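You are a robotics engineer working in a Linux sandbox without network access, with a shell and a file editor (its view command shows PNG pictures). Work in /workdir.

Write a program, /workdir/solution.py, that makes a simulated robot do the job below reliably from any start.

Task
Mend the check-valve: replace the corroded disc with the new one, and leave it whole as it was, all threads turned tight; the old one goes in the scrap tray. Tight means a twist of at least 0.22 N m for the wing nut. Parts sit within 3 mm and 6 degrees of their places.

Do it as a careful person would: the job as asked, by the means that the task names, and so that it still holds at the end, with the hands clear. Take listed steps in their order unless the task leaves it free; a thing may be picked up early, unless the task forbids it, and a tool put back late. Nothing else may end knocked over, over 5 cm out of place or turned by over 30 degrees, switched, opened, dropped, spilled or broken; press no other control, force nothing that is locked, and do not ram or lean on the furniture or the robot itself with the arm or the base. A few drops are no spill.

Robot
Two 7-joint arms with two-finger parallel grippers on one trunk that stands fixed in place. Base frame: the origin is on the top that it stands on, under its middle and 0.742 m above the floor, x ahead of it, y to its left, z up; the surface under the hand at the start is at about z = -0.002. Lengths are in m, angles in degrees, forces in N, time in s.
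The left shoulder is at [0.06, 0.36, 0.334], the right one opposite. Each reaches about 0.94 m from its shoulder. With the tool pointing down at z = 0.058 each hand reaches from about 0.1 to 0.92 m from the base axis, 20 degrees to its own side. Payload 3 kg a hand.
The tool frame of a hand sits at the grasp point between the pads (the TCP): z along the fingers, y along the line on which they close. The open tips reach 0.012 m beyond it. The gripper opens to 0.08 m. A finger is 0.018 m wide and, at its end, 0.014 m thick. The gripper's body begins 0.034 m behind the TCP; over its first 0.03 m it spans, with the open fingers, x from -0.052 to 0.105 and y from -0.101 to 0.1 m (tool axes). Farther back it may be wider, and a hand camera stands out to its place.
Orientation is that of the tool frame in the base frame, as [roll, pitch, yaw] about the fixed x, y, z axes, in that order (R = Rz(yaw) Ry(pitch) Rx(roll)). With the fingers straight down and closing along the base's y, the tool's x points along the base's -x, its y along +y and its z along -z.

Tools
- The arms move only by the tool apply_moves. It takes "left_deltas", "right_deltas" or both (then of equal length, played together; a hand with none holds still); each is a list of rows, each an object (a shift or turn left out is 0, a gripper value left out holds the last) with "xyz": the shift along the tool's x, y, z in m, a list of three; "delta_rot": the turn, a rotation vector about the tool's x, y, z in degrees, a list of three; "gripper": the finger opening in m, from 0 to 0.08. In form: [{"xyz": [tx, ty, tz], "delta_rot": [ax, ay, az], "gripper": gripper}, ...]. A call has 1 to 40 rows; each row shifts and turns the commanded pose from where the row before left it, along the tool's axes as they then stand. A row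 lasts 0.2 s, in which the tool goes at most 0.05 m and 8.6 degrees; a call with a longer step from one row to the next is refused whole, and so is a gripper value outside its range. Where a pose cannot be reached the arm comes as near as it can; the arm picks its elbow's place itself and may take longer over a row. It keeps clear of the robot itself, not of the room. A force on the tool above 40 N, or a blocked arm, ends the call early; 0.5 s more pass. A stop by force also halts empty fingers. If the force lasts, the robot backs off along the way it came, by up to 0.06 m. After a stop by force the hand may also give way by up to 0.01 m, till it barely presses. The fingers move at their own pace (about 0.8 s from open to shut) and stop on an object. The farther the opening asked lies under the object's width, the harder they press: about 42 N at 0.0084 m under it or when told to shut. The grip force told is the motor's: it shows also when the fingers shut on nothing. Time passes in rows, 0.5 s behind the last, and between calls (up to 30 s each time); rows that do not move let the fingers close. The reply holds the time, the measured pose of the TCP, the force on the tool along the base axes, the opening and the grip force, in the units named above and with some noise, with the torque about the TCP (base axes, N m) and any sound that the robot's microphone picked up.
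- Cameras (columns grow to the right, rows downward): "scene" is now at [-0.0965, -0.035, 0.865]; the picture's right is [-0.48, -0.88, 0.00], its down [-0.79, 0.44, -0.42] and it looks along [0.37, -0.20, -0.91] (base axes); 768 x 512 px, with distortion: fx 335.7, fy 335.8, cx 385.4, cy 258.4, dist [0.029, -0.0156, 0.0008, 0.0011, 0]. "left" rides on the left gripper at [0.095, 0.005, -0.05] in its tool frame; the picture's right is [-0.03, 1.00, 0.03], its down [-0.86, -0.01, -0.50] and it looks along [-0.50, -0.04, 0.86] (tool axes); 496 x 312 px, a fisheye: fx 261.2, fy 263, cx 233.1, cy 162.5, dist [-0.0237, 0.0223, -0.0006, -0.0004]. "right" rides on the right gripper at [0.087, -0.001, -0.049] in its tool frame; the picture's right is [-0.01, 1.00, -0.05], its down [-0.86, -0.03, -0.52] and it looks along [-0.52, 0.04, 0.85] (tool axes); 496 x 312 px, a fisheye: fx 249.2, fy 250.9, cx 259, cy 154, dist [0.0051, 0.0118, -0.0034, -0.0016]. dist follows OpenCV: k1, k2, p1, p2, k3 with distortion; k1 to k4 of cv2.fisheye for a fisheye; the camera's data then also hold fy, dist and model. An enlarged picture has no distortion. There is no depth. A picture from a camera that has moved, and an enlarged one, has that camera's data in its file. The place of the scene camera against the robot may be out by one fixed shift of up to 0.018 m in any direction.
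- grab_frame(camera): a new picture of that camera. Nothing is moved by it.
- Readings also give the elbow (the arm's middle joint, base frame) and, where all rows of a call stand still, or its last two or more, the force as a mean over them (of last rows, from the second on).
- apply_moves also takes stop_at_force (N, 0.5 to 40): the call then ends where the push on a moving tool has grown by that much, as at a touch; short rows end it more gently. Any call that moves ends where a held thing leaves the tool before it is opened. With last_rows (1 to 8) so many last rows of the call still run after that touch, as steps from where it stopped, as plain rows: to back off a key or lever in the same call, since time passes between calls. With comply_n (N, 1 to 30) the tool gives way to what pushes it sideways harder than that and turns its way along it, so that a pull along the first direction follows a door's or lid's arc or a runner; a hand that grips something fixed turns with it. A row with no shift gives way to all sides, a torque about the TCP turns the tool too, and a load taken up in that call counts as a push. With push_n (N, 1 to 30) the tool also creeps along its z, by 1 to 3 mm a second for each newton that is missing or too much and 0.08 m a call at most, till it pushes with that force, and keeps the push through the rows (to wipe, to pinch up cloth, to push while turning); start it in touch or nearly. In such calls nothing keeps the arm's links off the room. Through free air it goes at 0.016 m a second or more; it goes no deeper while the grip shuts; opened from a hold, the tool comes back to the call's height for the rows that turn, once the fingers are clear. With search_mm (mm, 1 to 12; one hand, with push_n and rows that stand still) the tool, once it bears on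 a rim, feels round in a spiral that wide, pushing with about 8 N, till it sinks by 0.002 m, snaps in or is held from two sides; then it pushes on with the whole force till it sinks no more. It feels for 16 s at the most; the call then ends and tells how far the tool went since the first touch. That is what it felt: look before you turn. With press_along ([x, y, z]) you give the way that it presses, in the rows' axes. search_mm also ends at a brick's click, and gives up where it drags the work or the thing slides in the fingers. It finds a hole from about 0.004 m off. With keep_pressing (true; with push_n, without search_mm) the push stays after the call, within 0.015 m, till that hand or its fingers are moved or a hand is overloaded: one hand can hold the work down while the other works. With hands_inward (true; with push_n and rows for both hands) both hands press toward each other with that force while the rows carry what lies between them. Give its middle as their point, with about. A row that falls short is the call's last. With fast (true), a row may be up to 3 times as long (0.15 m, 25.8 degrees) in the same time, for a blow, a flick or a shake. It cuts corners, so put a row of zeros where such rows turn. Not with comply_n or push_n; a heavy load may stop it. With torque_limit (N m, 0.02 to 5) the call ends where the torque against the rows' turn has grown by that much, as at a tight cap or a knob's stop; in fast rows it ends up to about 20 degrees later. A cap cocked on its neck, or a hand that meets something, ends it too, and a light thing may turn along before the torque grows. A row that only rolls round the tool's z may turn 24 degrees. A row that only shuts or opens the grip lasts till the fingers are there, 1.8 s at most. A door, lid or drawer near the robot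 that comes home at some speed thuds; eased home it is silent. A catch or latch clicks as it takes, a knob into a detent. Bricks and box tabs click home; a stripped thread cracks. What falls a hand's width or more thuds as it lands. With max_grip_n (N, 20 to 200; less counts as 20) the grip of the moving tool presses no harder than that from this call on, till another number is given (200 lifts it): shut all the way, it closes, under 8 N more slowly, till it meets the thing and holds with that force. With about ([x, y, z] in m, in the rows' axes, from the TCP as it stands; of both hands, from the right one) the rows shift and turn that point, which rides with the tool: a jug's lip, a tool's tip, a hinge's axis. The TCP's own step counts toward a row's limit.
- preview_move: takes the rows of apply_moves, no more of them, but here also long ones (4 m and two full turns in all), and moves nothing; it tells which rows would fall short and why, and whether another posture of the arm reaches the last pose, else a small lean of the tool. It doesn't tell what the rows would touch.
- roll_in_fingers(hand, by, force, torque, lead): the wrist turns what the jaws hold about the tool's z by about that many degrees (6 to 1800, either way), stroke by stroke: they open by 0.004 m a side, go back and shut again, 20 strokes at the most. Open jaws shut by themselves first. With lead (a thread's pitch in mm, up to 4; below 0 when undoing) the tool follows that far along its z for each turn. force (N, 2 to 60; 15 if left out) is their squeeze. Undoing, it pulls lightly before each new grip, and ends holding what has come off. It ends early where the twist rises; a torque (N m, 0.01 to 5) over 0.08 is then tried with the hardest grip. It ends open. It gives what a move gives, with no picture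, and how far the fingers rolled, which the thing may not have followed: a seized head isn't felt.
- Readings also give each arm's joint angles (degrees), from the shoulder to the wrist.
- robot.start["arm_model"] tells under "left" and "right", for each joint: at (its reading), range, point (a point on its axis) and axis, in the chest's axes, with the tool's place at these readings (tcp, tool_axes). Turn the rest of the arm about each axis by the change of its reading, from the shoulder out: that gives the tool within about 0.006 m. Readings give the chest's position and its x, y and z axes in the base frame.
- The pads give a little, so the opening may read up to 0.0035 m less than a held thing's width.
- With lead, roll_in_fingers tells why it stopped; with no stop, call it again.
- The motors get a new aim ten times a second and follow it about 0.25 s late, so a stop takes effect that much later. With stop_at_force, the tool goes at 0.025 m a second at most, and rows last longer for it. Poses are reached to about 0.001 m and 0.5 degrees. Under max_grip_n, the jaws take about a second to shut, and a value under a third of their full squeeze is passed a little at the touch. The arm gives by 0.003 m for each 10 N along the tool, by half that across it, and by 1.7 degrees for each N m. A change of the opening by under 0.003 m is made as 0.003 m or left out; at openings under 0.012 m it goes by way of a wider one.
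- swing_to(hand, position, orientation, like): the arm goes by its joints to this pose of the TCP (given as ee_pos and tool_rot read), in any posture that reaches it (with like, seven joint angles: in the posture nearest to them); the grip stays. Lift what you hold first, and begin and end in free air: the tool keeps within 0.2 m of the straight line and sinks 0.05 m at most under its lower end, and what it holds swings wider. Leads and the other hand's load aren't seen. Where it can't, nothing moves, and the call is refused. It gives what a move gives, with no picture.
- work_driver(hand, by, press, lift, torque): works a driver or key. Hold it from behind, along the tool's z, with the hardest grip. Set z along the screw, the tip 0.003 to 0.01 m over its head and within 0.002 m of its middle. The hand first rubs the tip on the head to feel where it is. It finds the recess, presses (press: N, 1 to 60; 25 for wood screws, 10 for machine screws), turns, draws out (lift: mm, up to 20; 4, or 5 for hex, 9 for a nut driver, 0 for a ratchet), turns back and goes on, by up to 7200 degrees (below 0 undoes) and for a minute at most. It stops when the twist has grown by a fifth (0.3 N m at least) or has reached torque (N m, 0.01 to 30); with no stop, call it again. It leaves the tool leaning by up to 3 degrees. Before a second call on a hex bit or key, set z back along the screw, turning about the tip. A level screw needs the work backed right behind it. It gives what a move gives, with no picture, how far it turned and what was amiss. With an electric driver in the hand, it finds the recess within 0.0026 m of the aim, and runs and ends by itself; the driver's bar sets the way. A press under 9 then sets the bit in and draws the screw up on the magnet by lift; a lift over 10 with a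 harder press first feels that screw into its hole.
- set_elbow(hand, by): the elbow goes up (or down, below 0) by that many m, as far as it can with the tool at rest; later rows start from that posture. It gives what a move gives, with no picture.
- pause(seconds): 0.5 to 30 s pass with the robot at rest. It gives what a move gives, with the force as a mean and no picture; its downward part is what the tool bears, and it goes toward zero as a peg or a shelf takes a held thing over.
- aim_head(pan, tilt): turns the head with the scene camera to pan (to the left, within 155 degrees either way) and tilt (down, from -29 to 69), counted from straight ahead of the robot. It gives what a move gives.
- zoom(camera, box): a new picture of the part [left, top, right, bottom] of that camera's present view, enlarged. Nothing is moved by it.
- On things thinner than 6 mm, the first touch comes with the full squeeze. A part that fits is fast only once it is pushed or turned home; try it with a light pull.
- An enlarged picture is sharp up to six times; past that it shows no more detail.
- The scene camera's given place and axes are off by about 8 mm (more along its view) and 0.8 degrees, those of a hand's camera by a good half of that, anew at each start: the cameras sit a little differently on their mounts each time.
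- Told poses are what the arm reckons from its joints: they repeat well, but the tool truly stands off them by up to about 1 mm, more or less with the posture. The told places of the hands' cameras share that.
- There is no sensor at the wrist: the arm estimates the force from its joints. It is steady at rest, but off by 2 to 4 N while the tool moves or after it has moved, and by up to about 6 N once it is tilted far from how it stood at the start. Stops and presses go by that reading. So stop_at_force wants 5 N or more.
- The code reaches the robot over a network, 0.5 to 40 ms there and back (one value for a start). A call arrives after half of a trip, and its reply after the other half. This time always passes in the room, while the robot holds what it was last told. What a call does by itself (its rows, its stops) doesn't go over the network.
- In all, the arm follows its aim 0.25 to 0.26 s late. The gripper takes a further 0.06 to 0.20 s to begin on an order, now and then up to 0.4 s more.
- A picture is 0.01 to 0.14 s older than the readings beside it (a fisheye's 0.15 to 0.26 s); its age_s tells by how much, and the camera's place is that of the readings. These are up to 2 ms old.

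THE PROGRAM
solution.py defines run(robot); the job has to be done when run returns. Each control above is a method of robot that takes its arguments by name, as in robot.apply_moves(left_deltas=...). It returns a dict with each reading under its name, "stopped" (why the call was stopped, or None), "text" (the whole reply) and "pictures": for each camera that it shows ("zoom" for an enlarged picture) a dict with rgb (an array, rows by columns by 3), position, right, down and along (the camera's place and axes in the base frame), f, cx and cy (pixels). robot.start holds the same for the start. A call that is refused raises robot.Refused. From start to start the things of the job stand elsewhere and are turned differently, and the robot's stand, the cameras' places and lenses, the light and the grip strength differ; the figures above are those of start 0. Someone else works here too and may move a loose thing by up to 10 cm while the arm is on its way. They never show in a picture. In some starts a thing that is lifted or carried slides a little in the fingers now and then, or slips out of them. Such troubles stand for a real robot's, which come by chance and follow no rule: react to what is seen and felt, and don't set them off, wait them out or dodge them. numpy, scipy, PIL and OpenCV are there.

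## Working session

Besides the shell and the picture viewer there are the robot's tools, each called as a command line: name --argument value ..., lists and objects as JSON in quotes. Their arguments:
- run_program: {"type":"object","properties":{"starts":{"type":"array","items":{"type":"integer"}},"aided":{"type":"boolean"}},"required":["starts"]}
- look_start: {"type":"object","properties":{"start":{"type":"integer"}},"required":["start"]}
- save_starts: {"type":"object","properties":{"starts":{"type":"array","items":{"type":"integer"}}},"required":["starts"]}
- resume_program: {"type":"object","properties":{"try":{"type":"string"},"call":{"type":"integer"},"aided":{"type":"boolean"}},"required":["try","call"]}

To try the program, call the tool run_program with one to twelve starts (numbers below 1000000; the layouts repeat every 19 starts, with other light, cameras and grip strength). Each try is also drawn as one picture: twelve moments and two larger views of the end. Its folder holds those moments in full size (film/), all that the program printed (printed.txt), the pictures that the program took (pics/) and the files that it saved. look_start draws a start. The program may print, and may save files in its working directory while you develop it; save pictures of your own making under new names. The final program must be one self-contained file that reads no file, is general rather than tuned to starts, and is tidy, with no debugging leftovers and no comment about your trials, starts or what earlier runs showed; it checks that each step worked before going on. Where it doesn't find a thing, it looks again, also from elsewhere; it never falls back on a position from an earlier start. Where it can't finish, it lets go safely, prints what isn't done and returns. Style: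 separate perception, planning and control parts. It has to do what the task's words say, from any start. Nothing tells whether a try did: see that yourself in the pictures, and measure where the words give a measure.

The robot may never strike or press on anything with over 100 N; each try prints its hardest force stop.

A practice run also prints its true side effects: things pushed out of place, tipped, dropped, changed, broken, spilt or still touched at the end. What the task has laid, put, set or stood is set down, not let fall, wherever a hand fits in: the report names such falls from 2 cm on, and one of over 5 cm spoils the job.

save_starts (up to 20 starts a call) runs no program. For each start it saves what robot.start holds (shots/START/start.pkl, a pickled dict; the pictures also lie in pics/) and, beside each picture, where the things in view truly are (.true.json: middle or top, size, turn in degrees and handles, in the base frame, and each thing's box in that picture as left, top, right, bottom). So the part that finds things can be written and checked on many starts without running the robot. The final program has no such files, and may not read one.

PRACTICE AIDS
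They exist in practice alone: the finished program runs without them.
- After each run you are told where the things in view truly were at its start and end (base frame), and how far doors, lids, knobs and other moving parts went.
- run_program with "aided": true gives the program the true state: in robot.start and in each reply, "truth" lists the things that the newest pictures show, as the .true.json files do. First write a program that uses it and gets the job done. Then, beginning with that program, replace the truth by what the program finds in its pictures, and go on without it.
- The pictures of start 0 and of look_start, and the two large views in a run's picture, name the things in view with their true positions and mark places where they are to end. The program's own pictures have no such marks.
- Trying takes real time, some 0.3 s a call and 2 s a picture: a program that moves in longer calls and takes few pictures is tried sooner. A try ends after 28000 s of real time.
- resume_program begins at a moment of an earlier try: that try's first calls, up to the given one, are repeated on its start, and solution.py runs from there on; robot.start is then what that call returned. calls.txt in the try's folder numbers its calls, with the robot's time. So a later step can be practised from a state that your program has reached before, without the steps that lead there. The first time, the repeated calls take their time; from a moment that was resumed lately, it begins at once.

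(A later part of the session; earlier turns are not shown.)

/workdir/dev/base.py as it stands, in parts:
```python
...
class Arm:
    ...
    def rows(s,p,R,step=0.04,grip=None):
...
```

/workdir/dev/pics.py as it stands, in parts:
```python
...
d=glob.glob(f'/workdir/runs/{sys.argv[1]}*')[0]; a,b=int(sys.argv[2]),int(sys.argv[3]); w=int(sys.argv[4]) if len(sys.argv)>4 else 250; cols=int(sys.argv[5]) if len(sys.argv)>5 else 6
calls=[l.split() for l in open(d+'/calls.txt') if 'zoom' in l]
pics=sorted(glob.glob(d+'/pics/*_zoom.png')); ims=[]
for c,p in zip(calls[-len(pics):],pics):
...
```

View /workdir/runs/088_start145/film.png

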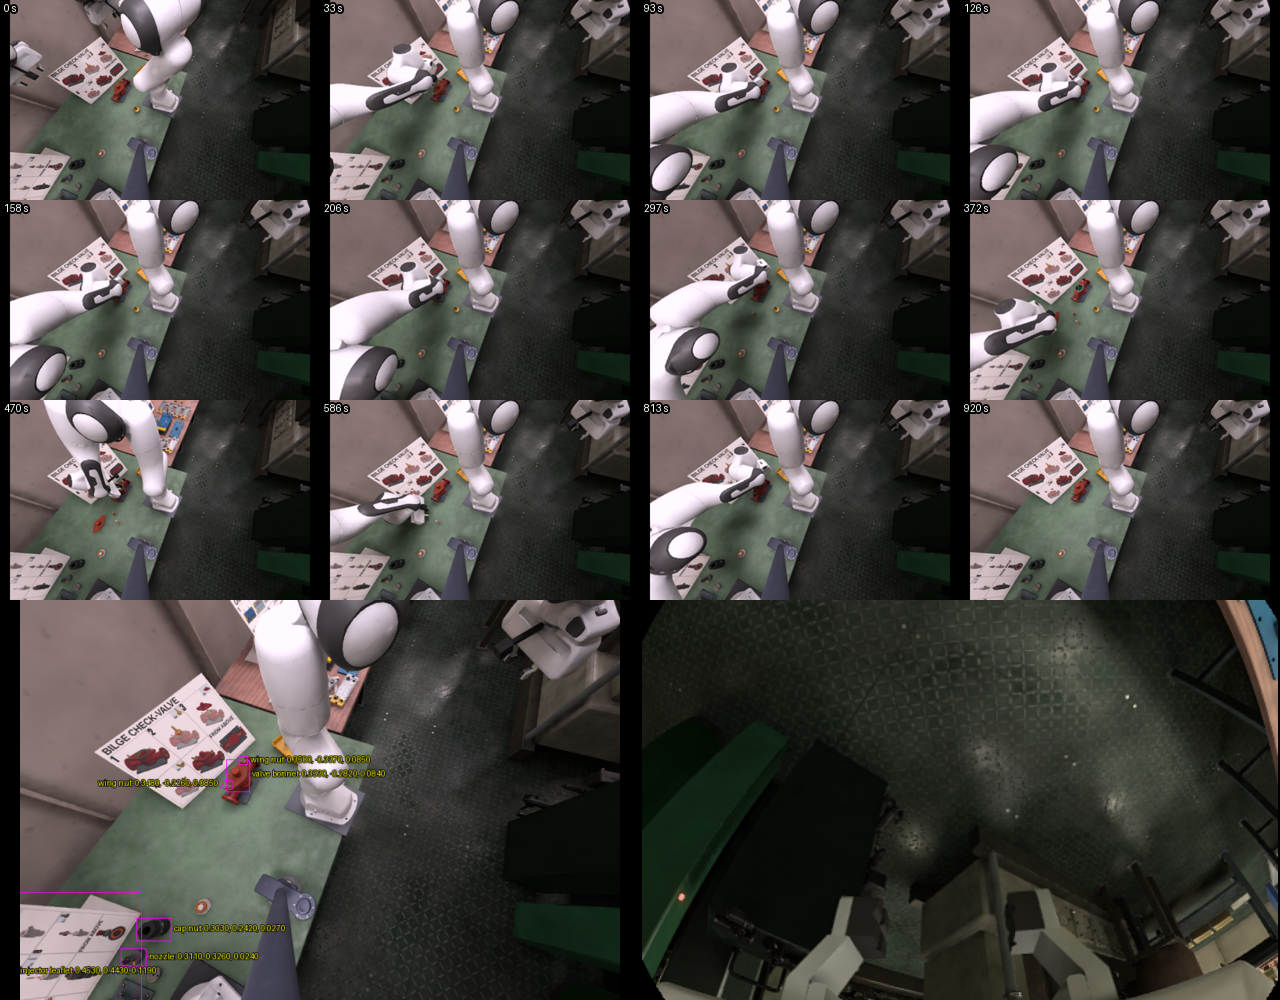

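```bash
cd /workdir && cat > dev/strip.py <<'EOF'
"""python3 dev/strip.py out w cols RUN... : all of the program's pictures after the survey and before the last tightening"""
import glob,cv2,sys,numpy as np
out,w,cols=sys.argv[1],int(sys.argv[2]),int(sys.argv[3]); rows=[]
for r in sys.argv[4:]:
    d=glob.glob(f'/workdir/runs/{r}*')[0]
    calls=[l.split() for l in open(d+'/calls.txt') if 'zoom' in l]
    pics=sorted(glob.glob(d+'/pics/*_zoom.png')); ims=[]
    for c,p in list(zip(calls[-len(pics):],pics))[16:-9]:
        im=cv2.resize(cv2.imread(p),(w,w),interpolation=cv2.INTER_AREA)
        cv2.putText(im,(r[-3:]+':' if not ims else '')+c[0],(2,12),0,0.42,(0,255,255),1); ims.append(im)
    while len(ims)%cols: ims.append(np.zeros((w,w,3),np.uint8))
    rows+=[np.hstack(ims[i:i+cols]) for i in range(0,len(ims),cols)]
    rows.append(np.full((8,w*cols,3),255,np.uint8))
cv2.imwrite(out,np.vstack(rows))
EOF
python3 dev/strip.py pics/s1.png 110 13 088_start143 088_start144 088_start145; python3 dev/strip.py pics/s2.png 110 13 088_start146 088_start147 088_start148; python3 dev/strip.py pics/s3.png 110 13 088_start149 088_start150 088_start151; python3 dev/strip.py pics/s4.png 110 13 088_start152 088_start153 088_start154; for s in 143 144 145 146 147 148 149 150 151 152 153 154; do echo $s $(grep -c zoom runs/088_start$s/calls.txt) $(awk '{print $4,$5,$6,$7}' runs/088_start$s/calls.txt | sort | uniq -c | tr '\n' ' '); done
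```

```text
143 81 247 apply_moves 4 set_elbow 10 swing_to 81 zoom
144 77 269 apply_moves 2 set_elbow 10 swing_to 77 zoom
145 86 276 apply_moves 2 set_elbow 10 swing_to 86 zoom
146 68 235 apply_moves 1 set_elbow 4 swing_to 68 zoom
147 69 246 apply_moves 2 set_elbow 4 swing_to 69 zoom
148 68 255 apply_moves 3 set_elbow 4 swing_to 68 zoom
149 74 234 apply_moves 2 set_elbow 8 swing_to 74 zoom
150 71 250 apply_moves 2 set_elbow 4 swing_to 71 zoom
151 68 215 apply_moves 2 set_elbow 4 swing_to 68 zoom
152 74 280 apply_moves 7 set_elbow 4 swing_to 74 zoom
153 89 255 apply_moves 2 set_elbow 10 swing_to 89 zoom
154 84 246 apply_moves 3 set_elbow 10 swing_to 84 zoom
```

View /workdir/pics/s1.png

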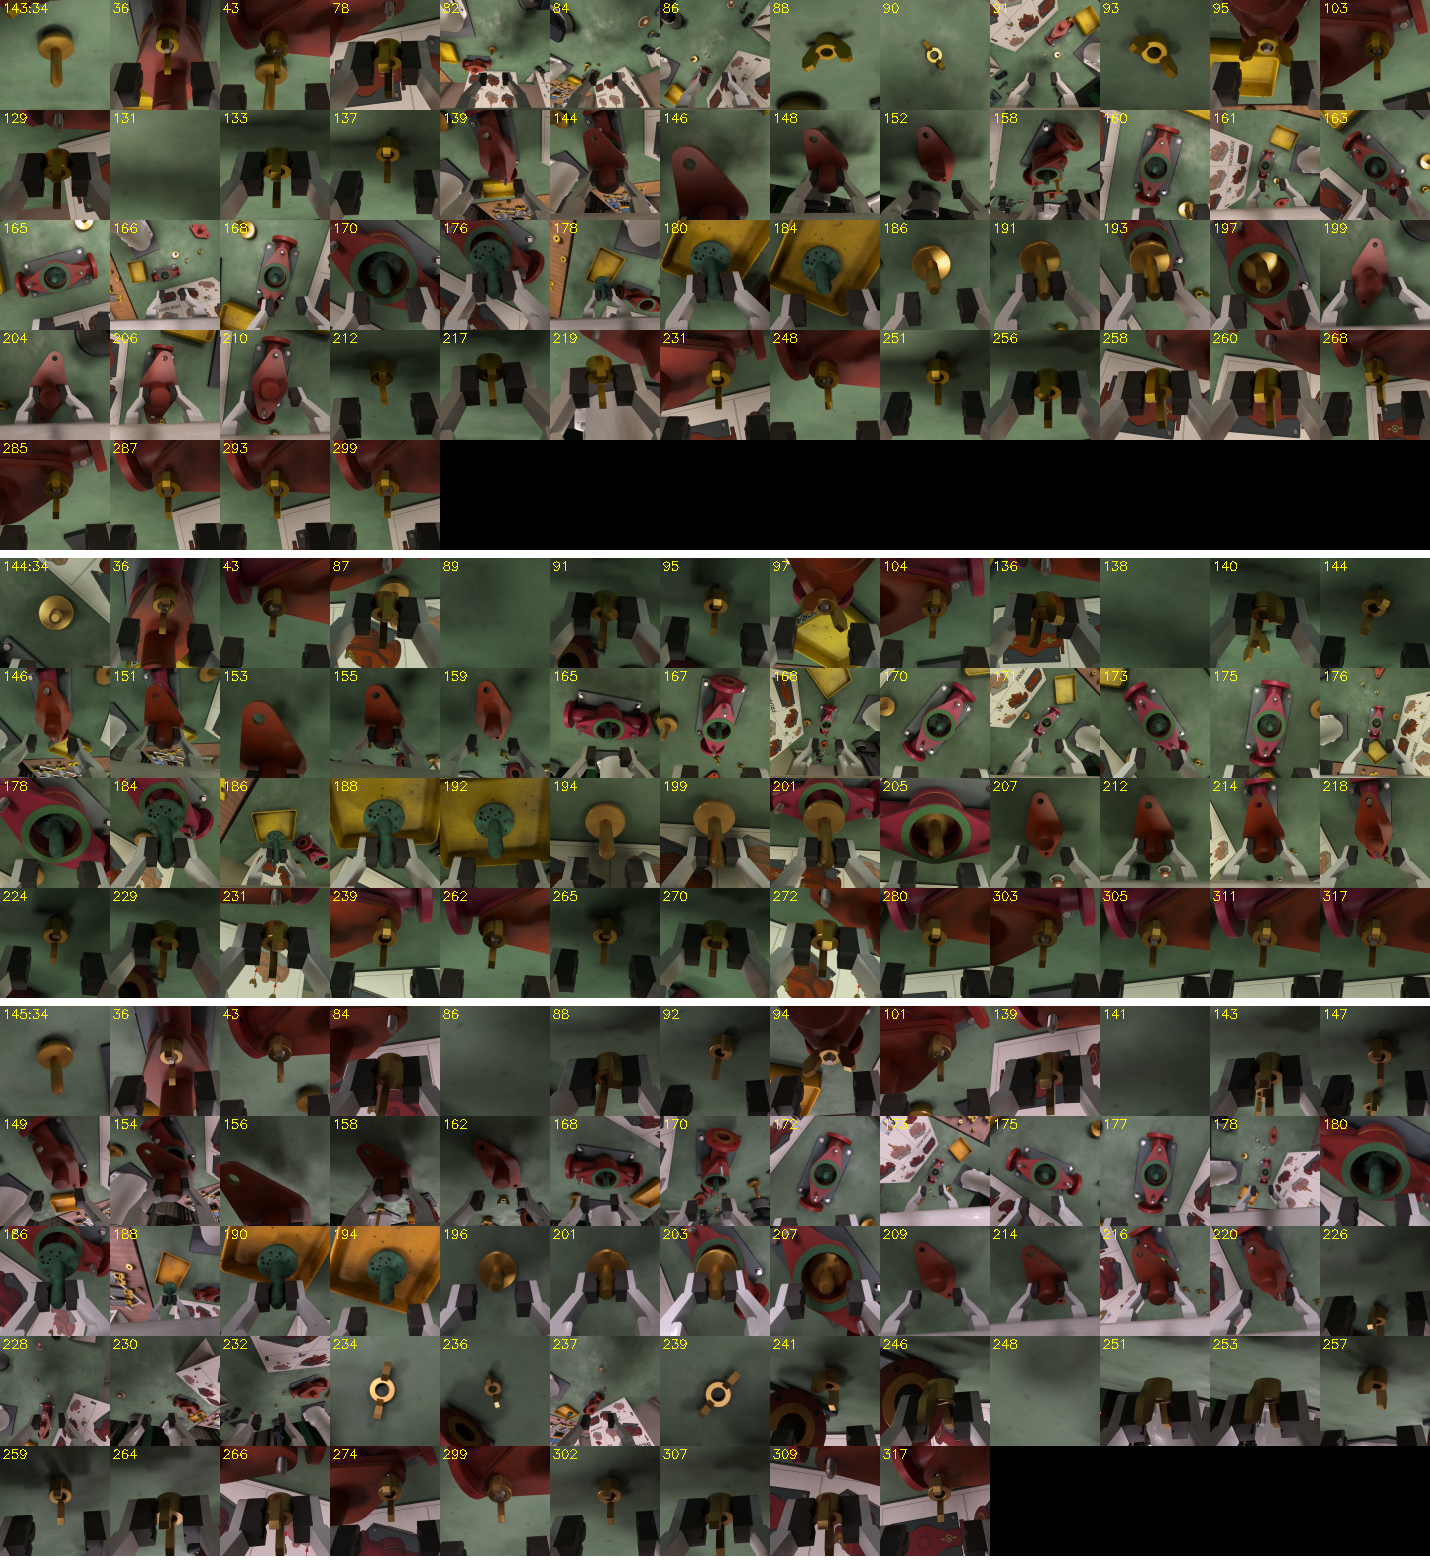

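View /workdir/pics/s2.png

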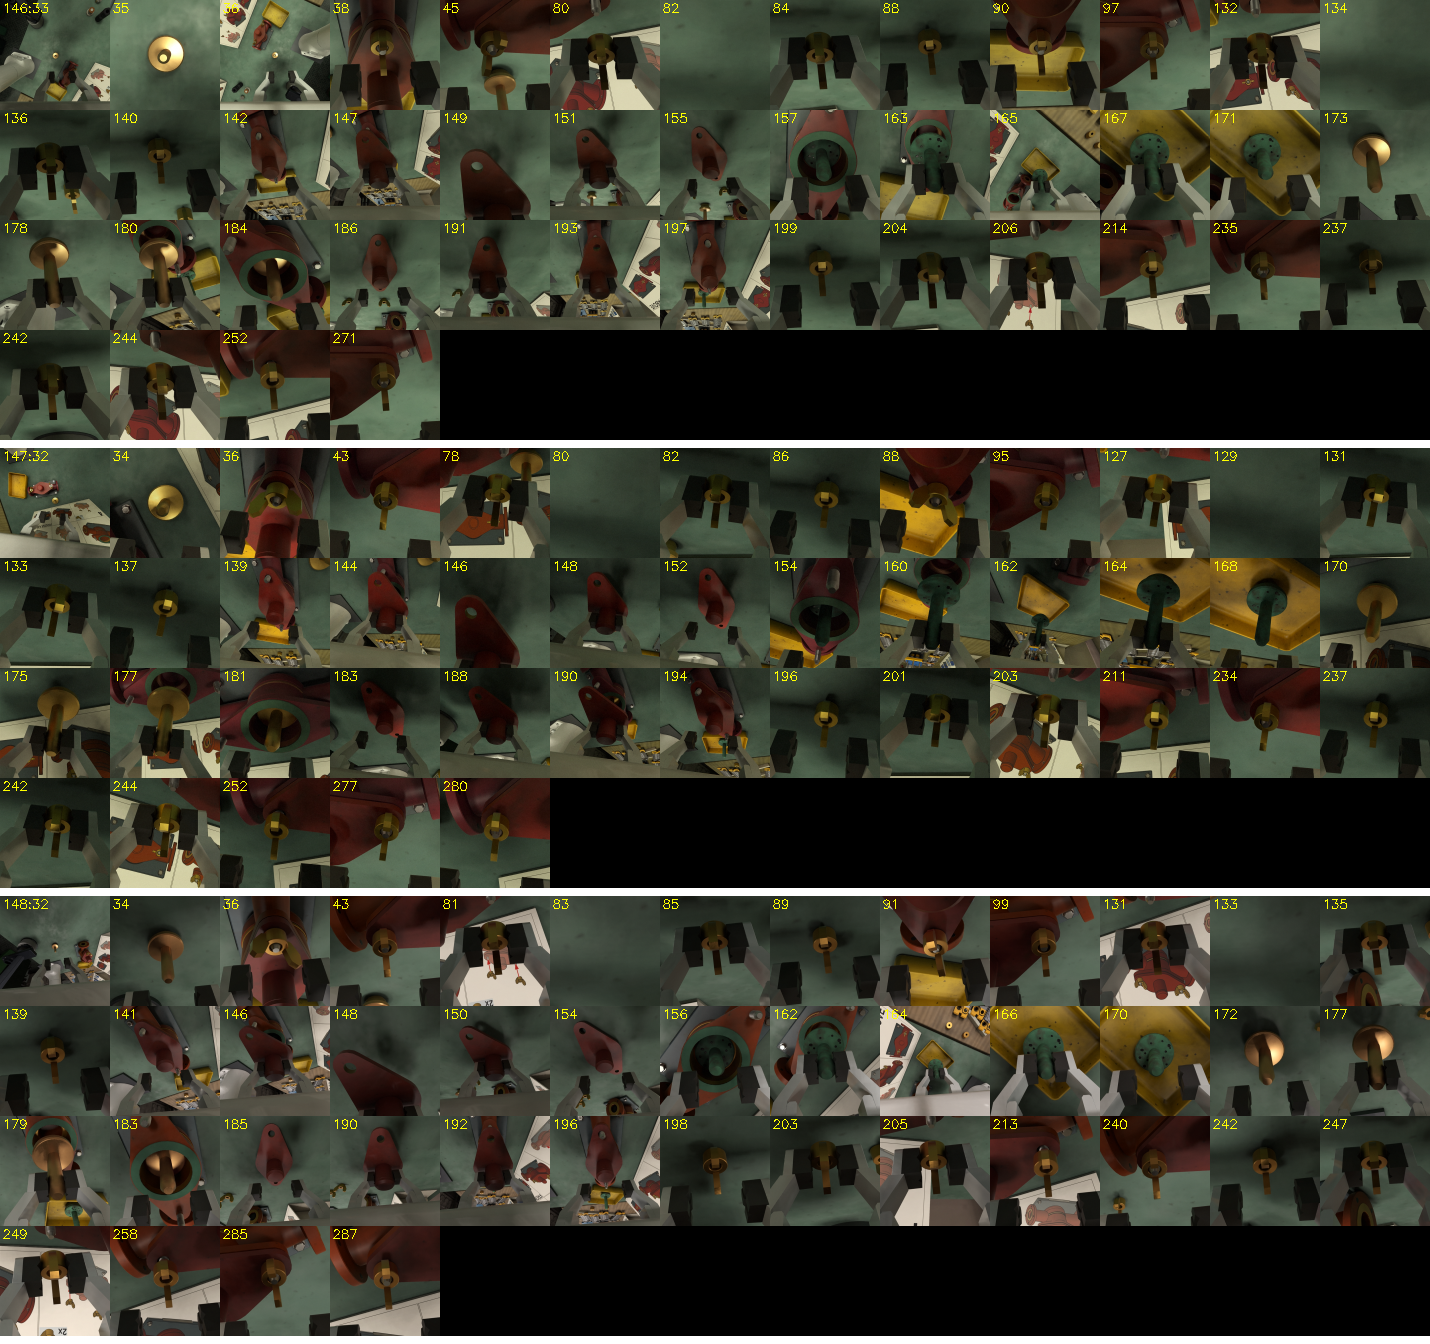

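View /workdir/pics/s3.png

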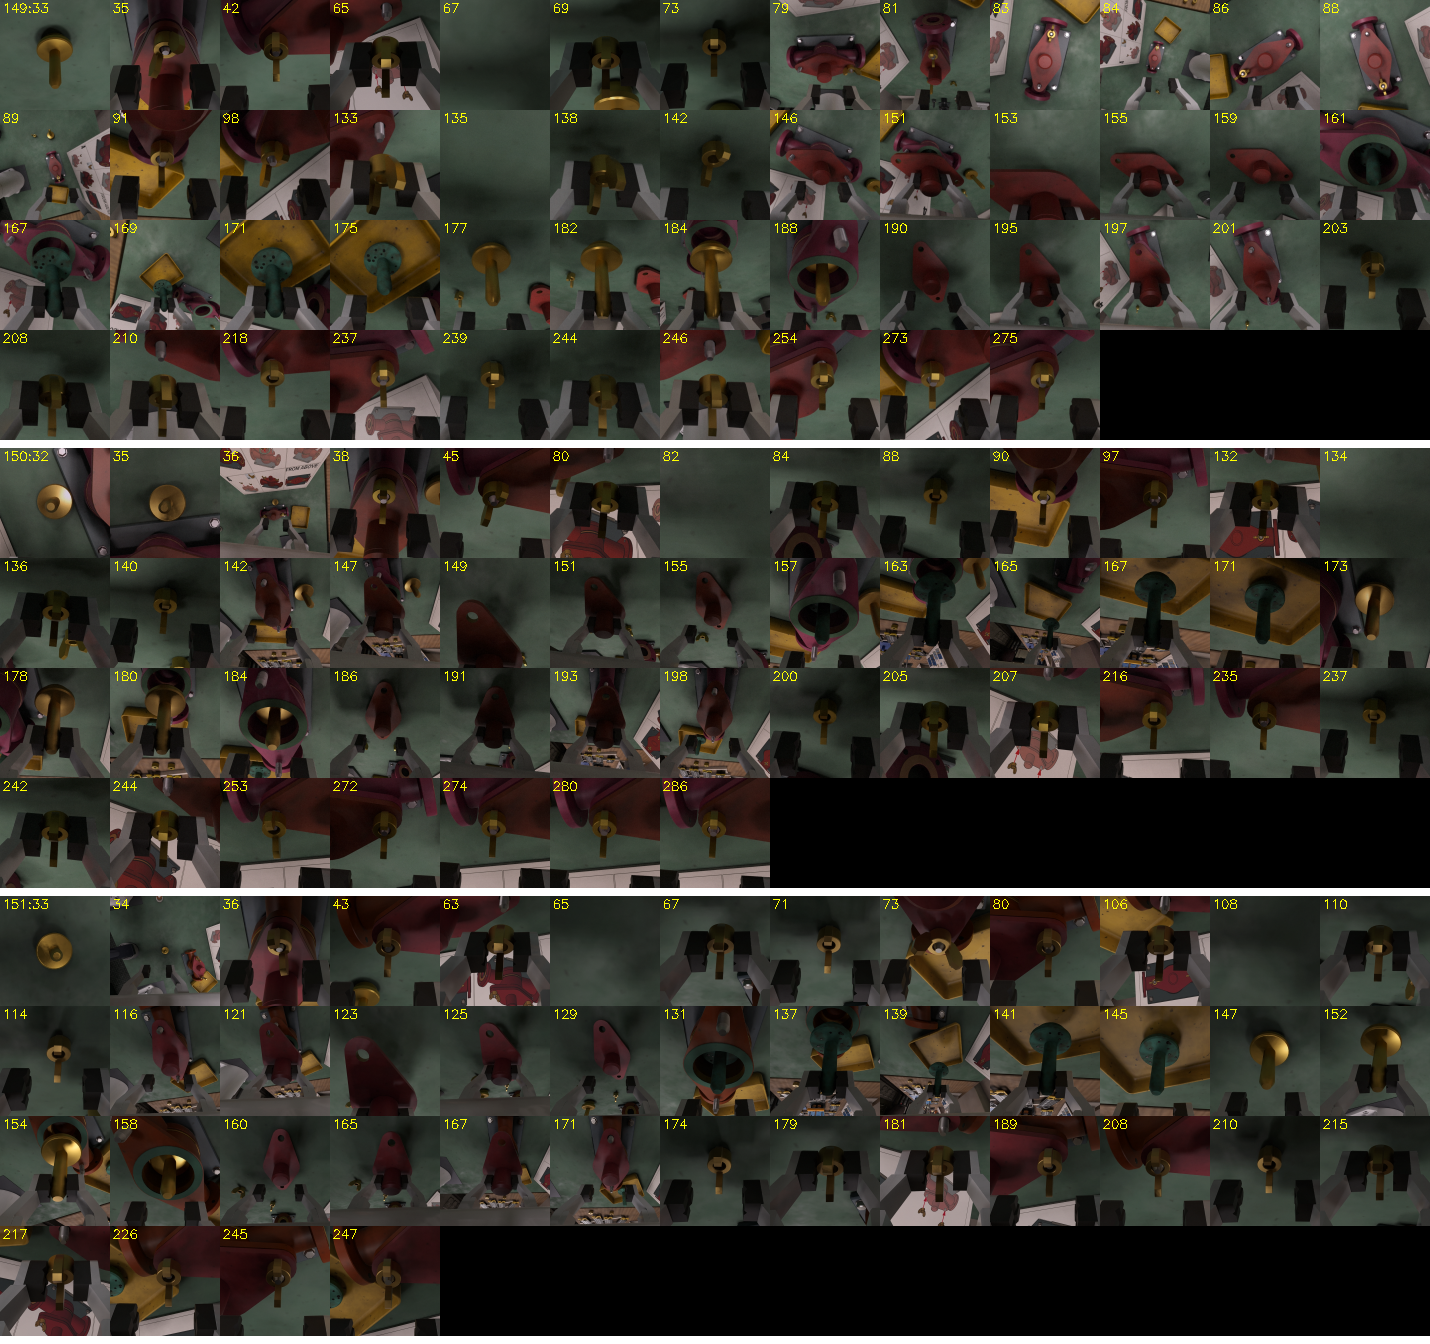

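View /workdir/pics/s4.png

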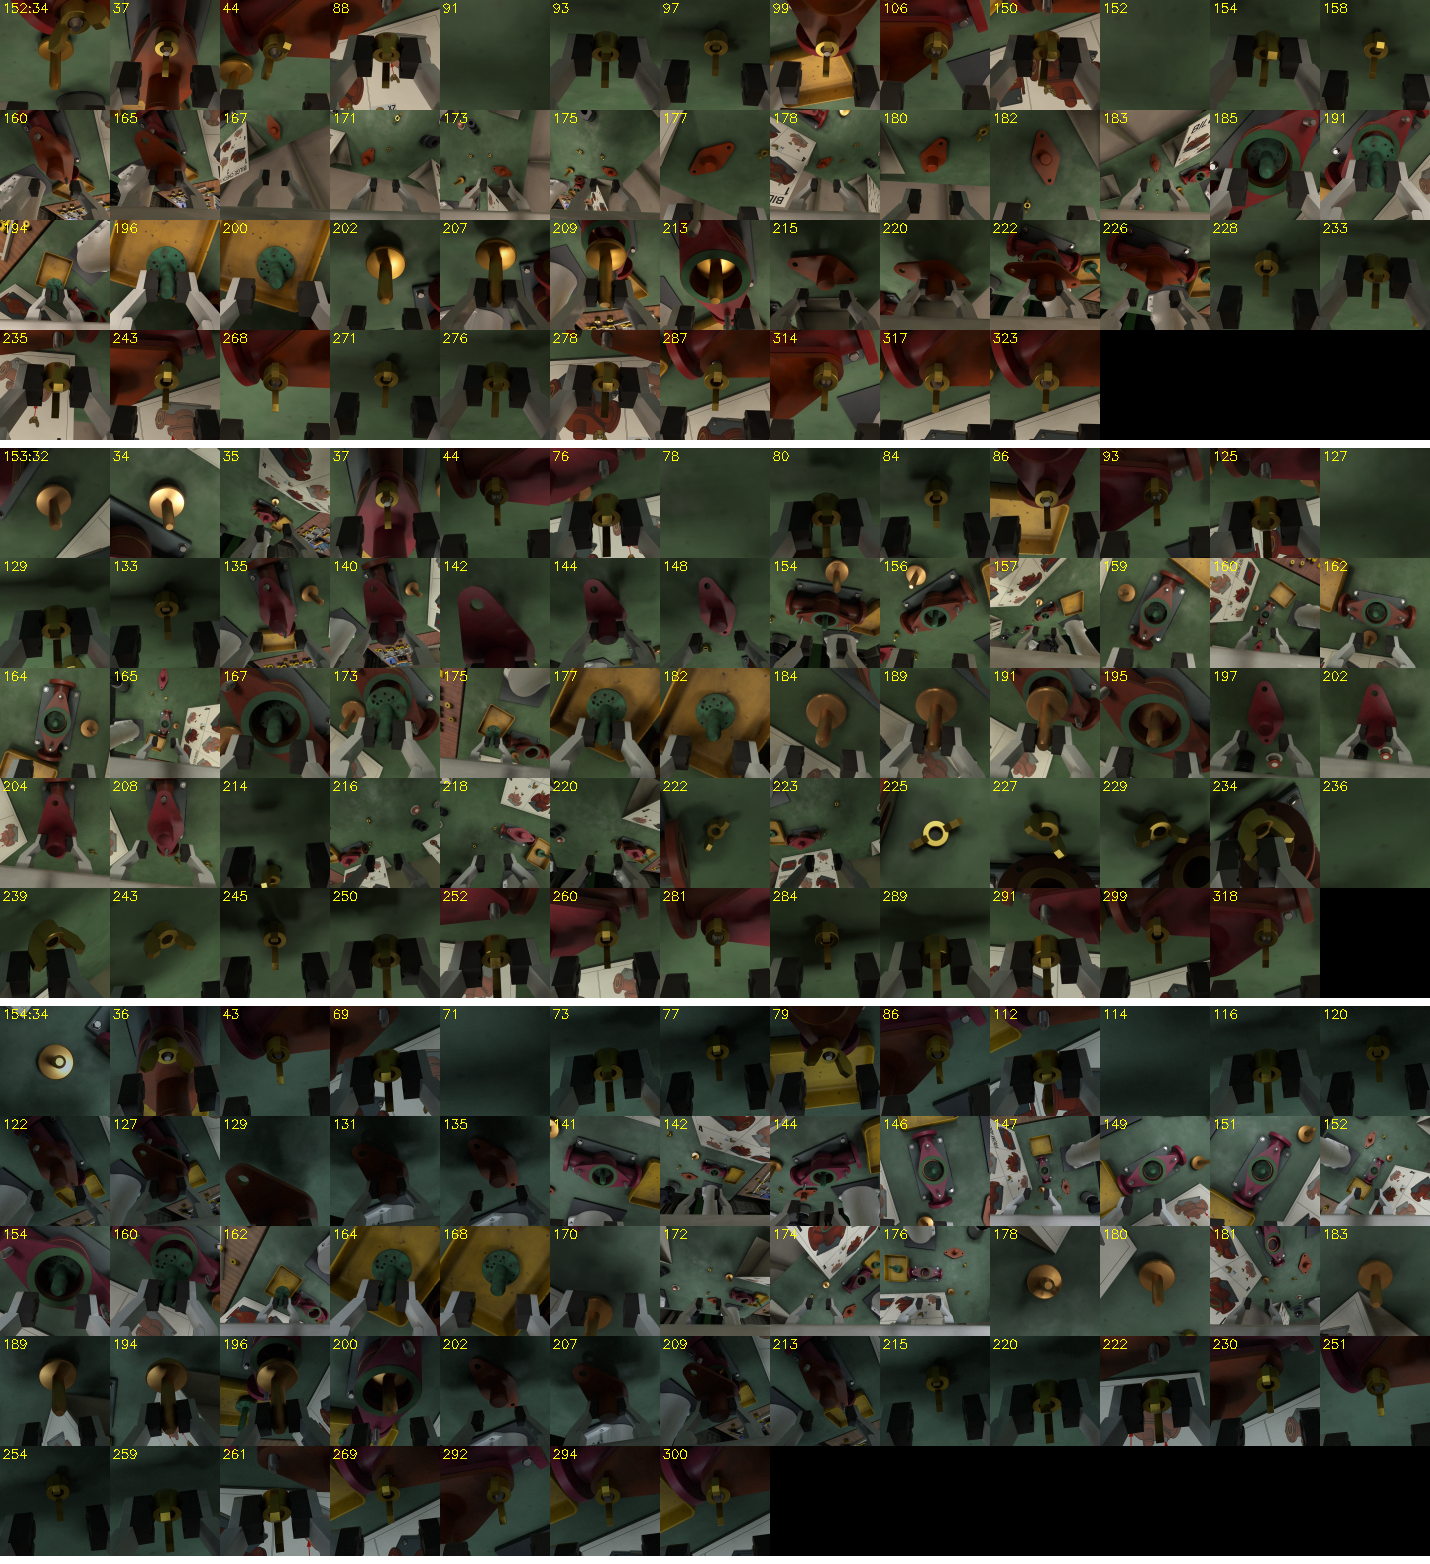

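run_program --starts '[155,156,157,158,159,160,161,162,163,164,165,166]' --aided false

```text
start 155: the program ran to its end; ended at 900 s after 354 calls; force stops 0; side effects: none; picture: runs/089_start155/film.png
truly, at the start (base frame, m): new disc middle [0.387, -0.114, 0.026], turned -1.0 degrees; valve bonnet middle [0.319, -0.259, 0.08], turned -88.0 degrees; wing nut middle [0.318, -0.204, 0.082], turned 104.0 degrees; wing nut middle [0.321, -0.313, 0.08], turned -88.0 degrees; scrap tray top [0.274, -0.417, -0.005], turned -96.0 degrees; valve leaflet middle [0.542, -0.25, 0.116], turned -89.0 degrees; scrap tray middle [0.274, -0.417, 0.006], turned -96.0 degrees; clamping nut middle [0.243, -0.668, -0.001], turned -79.0 degrees; channel plate middle [0.435, -0.775, 0.007], turned -86.0 degrees; channel plate middle [0.263, -0.782, 0.007], turned -98.0 degrees; clamping nut middle [0.165, -0.677, -0.001], turned -59.0 degrees; plate rest middle [0.277, -0.789, -0.002], turned -87.0 degrees; channel plate middle [0.325, -0.825, 0.007], turned -95.0 degrees
truly, at the end (base frame, m): new disc middle [0.319, -0.259, 0.053], turned -2.0 degrees; valve bonnet middle [0.319, -0.259, 0.079], turned -89.0 degrees; wing nut middle [0.318, -0.204, 0.08], turned -19.0 degrees; wing nut middle [0.321, -0.313, 0.08], turned 60.0 degrees; corroded disc middle [0.305, -0.41, 0.03], turned -72.0 degrees; scrap tray top [0.274, -0.417, -0.005], turned -96.0 degrees; injector leaflet middle [0.491, 0.472, 0.116], turned -88.0 degrees; nozzle middle [0.343, 0.323, 0.022], turned -89.0 degrees; cap nut middle [0.276, 0.28, 0.019], turned -84.0 degrees
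The valve has its new disc and is closed tight; the corroded disc is in the scrap tray.

start 156: the program ran to its end; ended at 853 s after 340 calls; force stops 0; side effects: none; picture: runs/089_start156/film.png
truly, at the start (base frame, m): new disc middle [0.351, -0.175, 0.027], turned 66.0 degrees; valve bonnet middle [0.361, -0.35, 0.081], turned -95.0 degrees; wing nut middle [0.365, -0.295, 0.082], turned 137.0 degrees; wing nut middle [0.356, -0.405, 0.081], turned -95.0 degrees; scrap tray top [0.384, -0.57, -0.004], turned -97.0 degrees; valve leaflet middle [0.613, -0.326, 0.129], turned -95.0 degrees; scrap tray middle [0.384, -0.57, 0.008], turned -97.0 degrees; cap nut middle [0.404, 0.203, 0.021], turned -109.0 degrees; clamping nut middle [0.274, -0.753, 0.0], turned -122.0 degrees
truly, at the end (base frame, m): new disc middle [0.361, -0.35, 0.053], turned 66.0 degrees; valve bonnet middle [0.361, -0.35, 0.08], turned -95.0 degrees; wing nut middle [0.365, -0.295, 0.081], turned -3.0 degrees; wing nut middle [0.356, -0.405, 0.081], turned -51.0 degrees; corroded disc middle [0.381, -0.567, 0.031], turned -95.0 degrees; scrap tray top [0.384, -0.57, -0.004], turned -97.0 degrees; injector leaflet middle [0.627, 0.368, 0.129], turned -90.0 degrees; nozzle middle [0.452, 0.276, 0.021], turned -157.0 degrees; cap nut middle [0.404, 0.203, 0.021], turned -109.0 degrees; stop disc middle [0.348, 0.282, -0.002], turned -87.0 degrees; parts holder middle [0.394, 0.543, 0.005], turned -94.0 degrees
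The valve has its new disc and is closed tight; the corroded disc is in the scrap tray.

start 157: the program ran to its end; ended at 828 s after 335 calls; force stops 0; side effects: none; picture: runs/089_start157/film.png
truly, at the start (base frame, m): new disc middle [0.347, -0.097, 0.027], turned 105.0 degrees; valve bonnet middle [0.36, -0.264, 0.081], turned -86.0 degrees; wing nut middle [0.356, -0.209, 0.083], turned 52.0 degrees; wing nut middle [0.365, -0.319, 0.083], turned 16.0 degrees; scrap tray top [0.326, -0.48, -0.004], turned -97.0 degrees; scrap tray middle [0.326, -0.48, 0.008], turned -97.0 degrees; clamping nut middle [0.324, -0.687, 0.0], turned -41.0 degrees; clamping nut middle [0.237, -0.69, 0.0], turned -91.0 degrees; valve leaflet middle [0.564, -0.322, 0.131], turned -80.0 degrees; channel plate middle [0.367, -0.799, 0.007], turned -91.0 degrees; channel plate middle [0.437, -0.819, 0.007], turned -96.0 degrees; channel plate middle [0.27, -0.817, 0.007], turned -88.0 degrees; plate rest middle [0.318, -0.845, -0.002], turned -83.0 degrees
truly, at the end (base frame, m): new disc middle [0.36, -0.264, 0.054], turned 149.0 degrees; valve bonnet middle [0.361, -0.263, 0.081], turned -87.0 degrees; wing nut middle [0.356, -0.209, 0.082], turned -10.0 degrees; wing nut middle [0.365, -0.319, 0.082], turned -84.0 degrees; corroded disc middle [0.326, -0.482, 0.031], turned -86.0 degrees; scrap tray top [0.326, -0.48, -0.004], turned -97.0 degrees; injector leaflet middle [0.525, 0.5, 0.131], turned -82.0 degrees; nozzle middle [0.356, 0.357, 0.023], turned -153.0 degrees; cap nut middle [0.322, 0.26, 0.021], turned -38.0 degrees
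The valve has its new disc and is closed tight; the corroded disc is in the scrap tray.

start 158: the program ran to its end; ended at 971 s after 392 calls; force stops 0; side effects: none; picture: runs/089_start158/film.png
truly, at the start (base frame, m): new disc middle [0.27, -0.073, 0.033], turned -179.0 degrees; valve bonnet middle [0.345, -0.24, 0.087], turned -83.0 degrees; wing nut middle [0.339, -0.185, 0.09], turned -167.0 degrees; wing nut middle [0.352, -0.294, 0.09], turned -38.0 degrees; scrap tray top [0.259, -0.447, 0.002], turned -134.0 degrees; valve leaflet middle [0.594, -0.218, 0.134], turned -85.0 degrees; scrap tray middle [0.259, -0.447, 0.012], turned -134.0 degrees; clamping nut middle [0.317, -0.625, 0.006], turned -128.0 degrees; clamping nut middle [0.23, -0.671, 0.006], turned -128.0 degrees
truly, at the end (base frame, m): new disc middle [0.346, -0.24, 0.06], turned 137.0 degrees; valve bonnet middle [0.346, -0.24, 0.087], turned -83.0 degrees; wing nut middle [0.339, -0.185, 0.088], turned 38.0 degrees; wing nut middle [0.352, -0.294, 0.088], turned -56.0 degrees; corroded disc middle [0.271, -0.461, 0.037], turned -140.0 degrees; scrap tray top [0.259, -0.447, 0.002], turned -134.0 degrees; injector leaflet middle [0.469, 0.473, 0.134], turned -91.0 degrees; cap nut middle [0.312, 0.276, 0.029], turned -69.0 degrees; nozzle middle [0.321, 0.389, 0.028], turned -109.0 degrees
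The valve has its new disc and is closed tight; the corroded disc is in the scrap tray.

start 159: the program ran to its end; ended at 818 s after 331 calls; force stops 0; side effects: none; picture: runs/089_start159/film.png
truly, at the start (base frame, m): new disc middle [0.184, -0.199, 0.036], turned -119.0 degrees; valve bonnet middle [0.378, -0.2, 0.091], turned -84.0 degrees; wing nut middle [0.372, -0.143, 0.093], turned -169.0 degrees; wing nut middle [0.384, -0.256, 0.094], turned 150.0 degrees; scrap tray top [0.354, -0.438, 0.004], turned -41.0 degrees; scrap tray middle [0.354, -0.438, 0.015], turned -41.0 degrees; valve leaflet middle [0.608, -0.264, 0.127], turned -96.0 degrees; clamping nut middle [0.335, -0.612, 0.008], turned -85.0 degrees; clamping nut middle [0.276, -0.616, 0.008], turned -47.0 degrees
truly, at the end (base frame, m): valve bonnet middle [0.378, -0.199, 0.091], turned -84.0 degrees; wing nut middle [0.372, -0.143, 0.092], turned 74.0 degrees; wing nut middle [0.384, -0.256, 0.092], turned 163.0 degrees; corroded disc middle [0.349, -0.426, 0.04], turned 125.0 degrees; scrap tray top [0.354, -0.438, 0.004], turned -41.0 degrees; injector leaflet middle [0.495, 0.498, 0.127], turned -72.0 degrees; cap nut middle [0.382, 0.3, 0.031], turned -74.0 degrees
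The valve has its new disc and is closed tight; the corroded disc is in the scrap tray.

start 160: the program ran to its end; ended at 783 s after 317 calls; force stops 0; side effects: none; picture: runs/089_start160/film.png
truly, at the start (base frame, m): new disc middle [0.264, -0.146, 0.027], turned -137.0 degrees; valve bonnet middle [0.371, -0.196, 0.082], turned -86.0 degrees; wing nut middle [0.367, -0.141, 0.082], turned -86.0 degrees; wing nut middle [0.375, -0.251, 0.084], turned 166.0 degrees; scrap tray top [0.331, -0.417, -0.004], turned -65.0 degrees; valve leaflet middle [0.591, -0.296, 0.123], turned -98.0 degrees; scrap tray middle [0.331, -0.417, 0.006], turned -65.0 degrees; clamping nut middle [0.291, -0.605, 0.0], turned -71.0 degrees; clamping nut middle [0.42, -0.609, 0.0], turned -130.0 degrees
truly, at the end (base frame, m): valve bonnet middle [0.371, -0.197, 0.081], turned -86.0 degrees; wing nut middle [0.367, -0.141, 0.082], turned 144.0 degrees; wing nut middle [0.375, -0.251, 0.082], turned 43.0 degrees; corroded disc middle [0.331, -0.404, 0.031], turned -83.0 degrees; scrap tray top [0.331, -0.417, -0.004], turned -65.0 degrees; injector leaflet middle [0.501, 0.563, 0.123], turned -83.0 degrees; cap nut middle [0.36, 0.301, 0.025], turned -66.0 degrees
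The valve has its new disc and is closed tight; the corroded disc is in the scrap tray.

start 161: the program ran to its end; ended at 780 s after 314 calls; force stops 0; side effects: none; picture: runs/089_start161/film.png
truly, at the start (base frame, m): new disc middle [0.405, -0.091, 0.027], turned -158.0 degrees; valve bonnet middle [0.404, -0.222, 0.083], turned -85.0 degrees; wing nut middle [0.399, -0.166, 0.083], turned -85.0 degrees; wing nut middle [0.409, -0.278, 0.085], turned -178.0 degrees; scrap tray top [0.356, -0.437, -0.005], turned -64.0 degrees; valve leaflet middle [0.638, -0.092, 0.121], turned -89.0 degrees; scrap tray middle [0.356, -0.437, 0.006], turned -64.0 degrees; clamping nut middle [0.349, -0.646, 0.0], turned -76.0 degrees; clamping nut middle [0.417, -0.645, 0.0], turned -92.0 degrees
truly, at the end (base frame, m): new disc middle [0.404, -0.223, 0.055], turned -158.0 degrees; valve bonnet middle [0.404, -0.222, 0.082], turned -84.0 degrees; wing nut middle [0.399, -0.166, 0.083], turned 154.0 degrees; wing nut middle [0.409, -0.278, 0.083], turned -103.0 degrees; corroded disc middle [0.352, -0.42, 0.031], turned 125.0 degrees; scrap tray top [0.356, -0.437, -0.005], turned -64.0 degrees; injector leaflet middle [0.525, 0.469, 0.121], turned -67.0 degrees; cap nut middle [0.334, 0.316, 0.021], turned -53.0 degrees; nozzle middle [0.34, 0.388, 0.02], turned -75.0 degrees
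The valve has its new disc and is closed tight; the corroded disc is in the scrap tray.

start 162: the program ran to its end; ended at 839 s after 346 calls; force stops 0; side effects: none; picture: runs/089_start162/film.png
truly, at the start (base frame, m): new disc middle [0.239, -0.171, 0.029], turned 147.0 degrees; valve bonnet middle [0.342, -0.281, 0.084], turned -95.0 degrees; wing nut middle [0.347, -0.225, 0.085], turned -95.0 degrees; wing nut middle [0.336, -0.338, 0.086], turned 162.0 degrees; scrap tray top [0.254, -0.472, -0.004], turned -102.0 degrees; valve leaflet middle [0.563, -0.19, 0.127], turned -93.0 degrees; cap nut middle [0.427, 0.216, 0.021], turned -134.0 degrees; scrap tray middle [0.254, -0.472, 0.008], turned -102.0 degrees; nozzle middle [0.371, 0.275, 0.021], turned -87.0 degrees; copper ring middle [0.284, 0.266, 0.011], turned -81.0 degrees; clamping nut middle [0.25, -0.653, 0.0], turned -91.0 degrees
truly, at the end (base frame, m): new disc middle [0.341, -0.281, 0.056], turned 147.0 degrees; valve bonnet middle [0.342, -0.282, 0.084], turned -96.0 degrees; wing nut middle [0.347, -0.225, 0.085], turned 168.0 degrees; wing nut middle [0.336, -0.338, 0.085], turned -123.0 degrees; corroded disc middle [0.28, -0.48, 0.033], turned -109.0 degrees; scrap tray top [0.254, -0.472, -0.004], turned -102.0 degrees; injector leaflet middle [0.6, 0.403, 0.127], turned -98.0 degrees; cap nut middle [0.427, 0.216, 0.021], turned -134.0 degrees; nozzle middle [0.371, 0.275, 0.021], turned -87.0 degrees; stop disc middle [0.296, 0.333, -0.002], turned -110.0 degrees; copper ring middle [0.284, 0.266, 0.011], turned -81.0 degrees
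The valve has its new disc and is closed tight; the corroded disc is in the scrap tray.

start 163: the program ran to its end; ended at 889 s after 358 calls; force stops 0; side effects: none; picture: runs/089_start163/film.png
truly, at the start (base frame, m): new disc middle [0.485, -0.258, 0.028], turned -71.0 degrees; valve bonnet middle [0.356, -0.297, 0.085], turned -96.0 degrees; wing nut middle [0.362, -0.24, 0.085], turned -96.0 degrees; wing nut middle [0.349, -0.355, 0.086], turned -37.0 degrees; scrap tray top [0.364, -0.522, -0.005], turned -140.0 degrees; valve leaflet middle [0.608, -0.326, 0.116], turned -96.0 degrees; scrap tray middle [0.364, -0.522, 0.006], turned -140.0 degrees; cap nut middle [0.423, 0.202, 0.023], turned -83.0 degrees; clamping nut middle [0.275, -0.702, -0.001], turned -88.0 degrees
truly, at the end (base frame, m): new disc middle [0.356, -0.297, 0.056], turned -71.0 degrees; valve bonnet middle [0.357, -0.297, 0.084], turned -96.0 degrees; wing nut middle [0.362, -0.24, 0.085], turned -165.0 degrees; wing nut middle [0.349, -0.355, 0.085], turned -91.0 degrees; corroded disc middle [0.368, -0.522, 0.032], turned -96.0 degrees; scrap tray top [0.364, -0.522, -0.005], turned -140.0 degrees; injector leaflet middle [0.627, 0.42, 0.116], turned -88.0 degrees; nozzle middle [0.49, 0.302, 0.021], turned -170.0 degrees; cap nut middle [0.423, 0.202, 0.023], turned -83.0 degrees; copper ring middle [0.353, 0.225, 0.01], turned -96.0 degrees; ring peg middle [0.353, 0.225, 0.002], turned -96.0 degrees; stop disc middle [0.29, 0.333, -0.003], turned -61.0 degrees
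The valve has its new disc and is closed tight; the corroded disc is in the scrap tray.

start 164: the program ran to its end; ended at 902 s after 360 calls; force stops 0; side effects: none; picture: runs/089_start164/film.png
truly, at the start (base frame, m): new disc middle [0.172, -0.201, 0.03], turned 89.0 degrees; valve bonnet middle [0.353, -0.282, 0.084], turned -85.0 degrees; wing nut middle [0.348, -0.226, 0.084], turned -85.0 degrees; wing nut middle [0.358, -0.337, 0.085], turned 12.0 degrees; scrap tray top [0.256, -0.52, -0.002], turned -107.0 degrees; valve leaflet middle [0.551, -0.303, 0.119], turned -101.0 degrees; scrap tray middle [0.256, -0.52, 0.008], turned -107.0 degrees
truly, at the end (base frame, m): new disc middle [0.353, -0.281, 0.056], turned 74.0 degrees; valve bonnet middle [0.354, -0.281, 0.084], turned -85.0 degrees; wing nut middle [0.348, -0.226, 0.085], turned 125.0 degrees; wing nut middle [0.358, -0.337, 0.084], turned 31.0 degrees; corroded disc middle [0.283, -0.526, 0.033], turned -101.0 degrees; scrap tray top [0.256, -0.52, -0.002], turned -107.0 degrees; injector leaflet middle [0.453, 0.443, 0.119], turned -84.0 degrees; cap nut middle [0.303, 0.242, 0.027], turned -30.0 degrees; nozzle middle [0.311, 0.326, 0.024], turned -135.0 degrees
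The valve has its new disc and is closed tight; the corroded disc is in the scrap tray.

start 165: the program ran to its end; ended at 813 s after 326 calls; force stops 0; side effects: none; picture: runs/089_start165/film.png
truly, at the start (base frame, m): new disc middle [0.244, -0.171, 0.035], turned -103.0 degrees; valve bonnet middle [0.386, -0.251, 0.09], turned -90.0 degrees; wing nut middle [0.386, -0.194, 0.091], turned -90.0 degrees; wing nut middle [0.386, -0.307, 0.091], turned -90.0 degrees; scrap tray top [0.365, -0.427, 0.003], turned -96.0 degrees; valve leaflet middle [0.633, -0.291, 0.129], turned -91.0 degrees; scrap tray middle [0.365, -0.427, 0.014], turned -96.0 degrees; clamping nut middle [0.282, -0.665, 0.007], turned -67.0 degrees; cap nut middle [0.403, 0.201, 0.029], turned -84.0 degrees; clamping nut middle [0.219, -0.658, 0.007], turned -81.0 degrees; channel plate middle [0.443, -0.807, 0.014], turned -90.0 degrees; channel plate middle [0.356, -0.808, 0.015], turned -90.0 degrees
truly, at the end (base frame, m): valve bonnet middle [0.386, -0.251, 0.09], turned -90.0 degrees; wing nut middle [0.386, -0.194, 0.091], turned 51.0 degrees; wing nut middle [0.386, -0.307, 0.091], turned -128.0 degrees; corroded disc middle [0.369, -0.419, 0.039], turned 119.0 degrees; scrap tray top [0.365, -0.427, 0.003], turned -96.0 degrees; injector leaflet middle [0.606, 0.446, 0.129], turned -87.0 degrees; nozzle middle [0.377, 0.385, 0.029], turned -91.0 degrees; cap nut middle [0.403, 0.201, 0.029], turned -84.0 degrees; stop disc middle [0.341, 0.302, 0.005], turned -32.0 degrees; copper ring middle [0.327, 0.213, 0.019], turned -127.0 degrees; ring peg middle [0.327, 0.213, 0.011], turned -127.0 degrees
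The valve has its new disc and is closed tight; the corroded disc is in the scrap tray.

start 166: the program ran to its end; ended at 880 s after 349 calls; force stops 0; side effects: none; picture: runs/089_start166/film.png
truly, at the start (base frame, m): new disc middle [0.454, -0.182, 0.03], turned -79.0 degrees; valve bonnet middle [0.367, -0.239, 0.083], turned -89.0 degrees; wing nut middle [0.366, -0.185, 0.085], turned -165.0 degrees; wing nut middle [0.368, -0.293, 0.085], turned -32.0 degrees; scrap tray top [0.314, -0.415, 0.0], turned -109.0 degrees; valve leaflet middle [0.588, -0.147, 0.121], turned -85.0 degrees; scrap tray middle [0.314, -0.415, 0.01], turned -109.0 degrees; clamping nut middle [0.364, -0.637, 0.004], turned -99.0 degrees; cap nut middle [0.364, 0.247, 0.027], turned -53.0 degrees; clamping nut middle [0.297, -0.652, 0.004], turned -111.0 degrees
truly, at the end (base frame, m): new disc middle [0.367, -0.239, 0.056], turned -80.0 degrees; valve bonnet middle [0.367, -0.239, 0.083], turned -88.0 degrees; wing nut middle [0.366, -0.185, 0.084], turned -174.0 degrees; wing nut middle [0.368, -0.293, 0.084], turned -93.0 degrees; corroded disc middle [0.315, -0.405, 0.034], turned -89.0 degrees; scrap tray top [0.314, -0.415, 0.0], turned -109.0 degrees; injector leaflet middle [0.557, 0.541, 0.121], turned -77.0 degrees; nozzle middle [0.413, 0.357, 0.025], turned -82.0 degrees; cap nut middle [0.364, 0.247, 0.027], turned -53.0 degrees; copper ring middle [0.275, 0.282, 0.015], turned -51.0 degrees; stop disc middle [0.284, 0.368, 0.002], turned -38.0 degrees
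The valve has its new disc and is closed tight; the corroded disc is in the scrap tray.
```

```bash
cd /workdir && python3 dev/strip.py pics/s1.png 100 14 089_start155 089_start156 089_start157; python3 dev/strip.py pics/s2.png 100 14 089_start158 089_start159 089_start160; python3 dev/strip.py pics/s3.png 100 14 089_start161 089_start162 089_start163; python3 dev/strip.py pics/s4.png 100 14 089_start164 089_start165 089_start166; cmp solution.py runs/089_start166/solution.py && cmp solution.py runs/088_start143/solution.py && echo same; grep -nE "truth|open\(|pickle|imwrite|debug|np\.load|print\(" solution.py; grep -il "crack" runs/08[2-7]*/debug.txt | head
```

```text
same
1868:            print(f"Stopped because {trouble}. Not done: {'; '.join(what for what, _ in steps[index:])}.")
1871:        print("The valve has its new disc and is closed tight; the corroded disc is in the scrap tray.")
1873:        print("Not done: moving the hand clear.")
```

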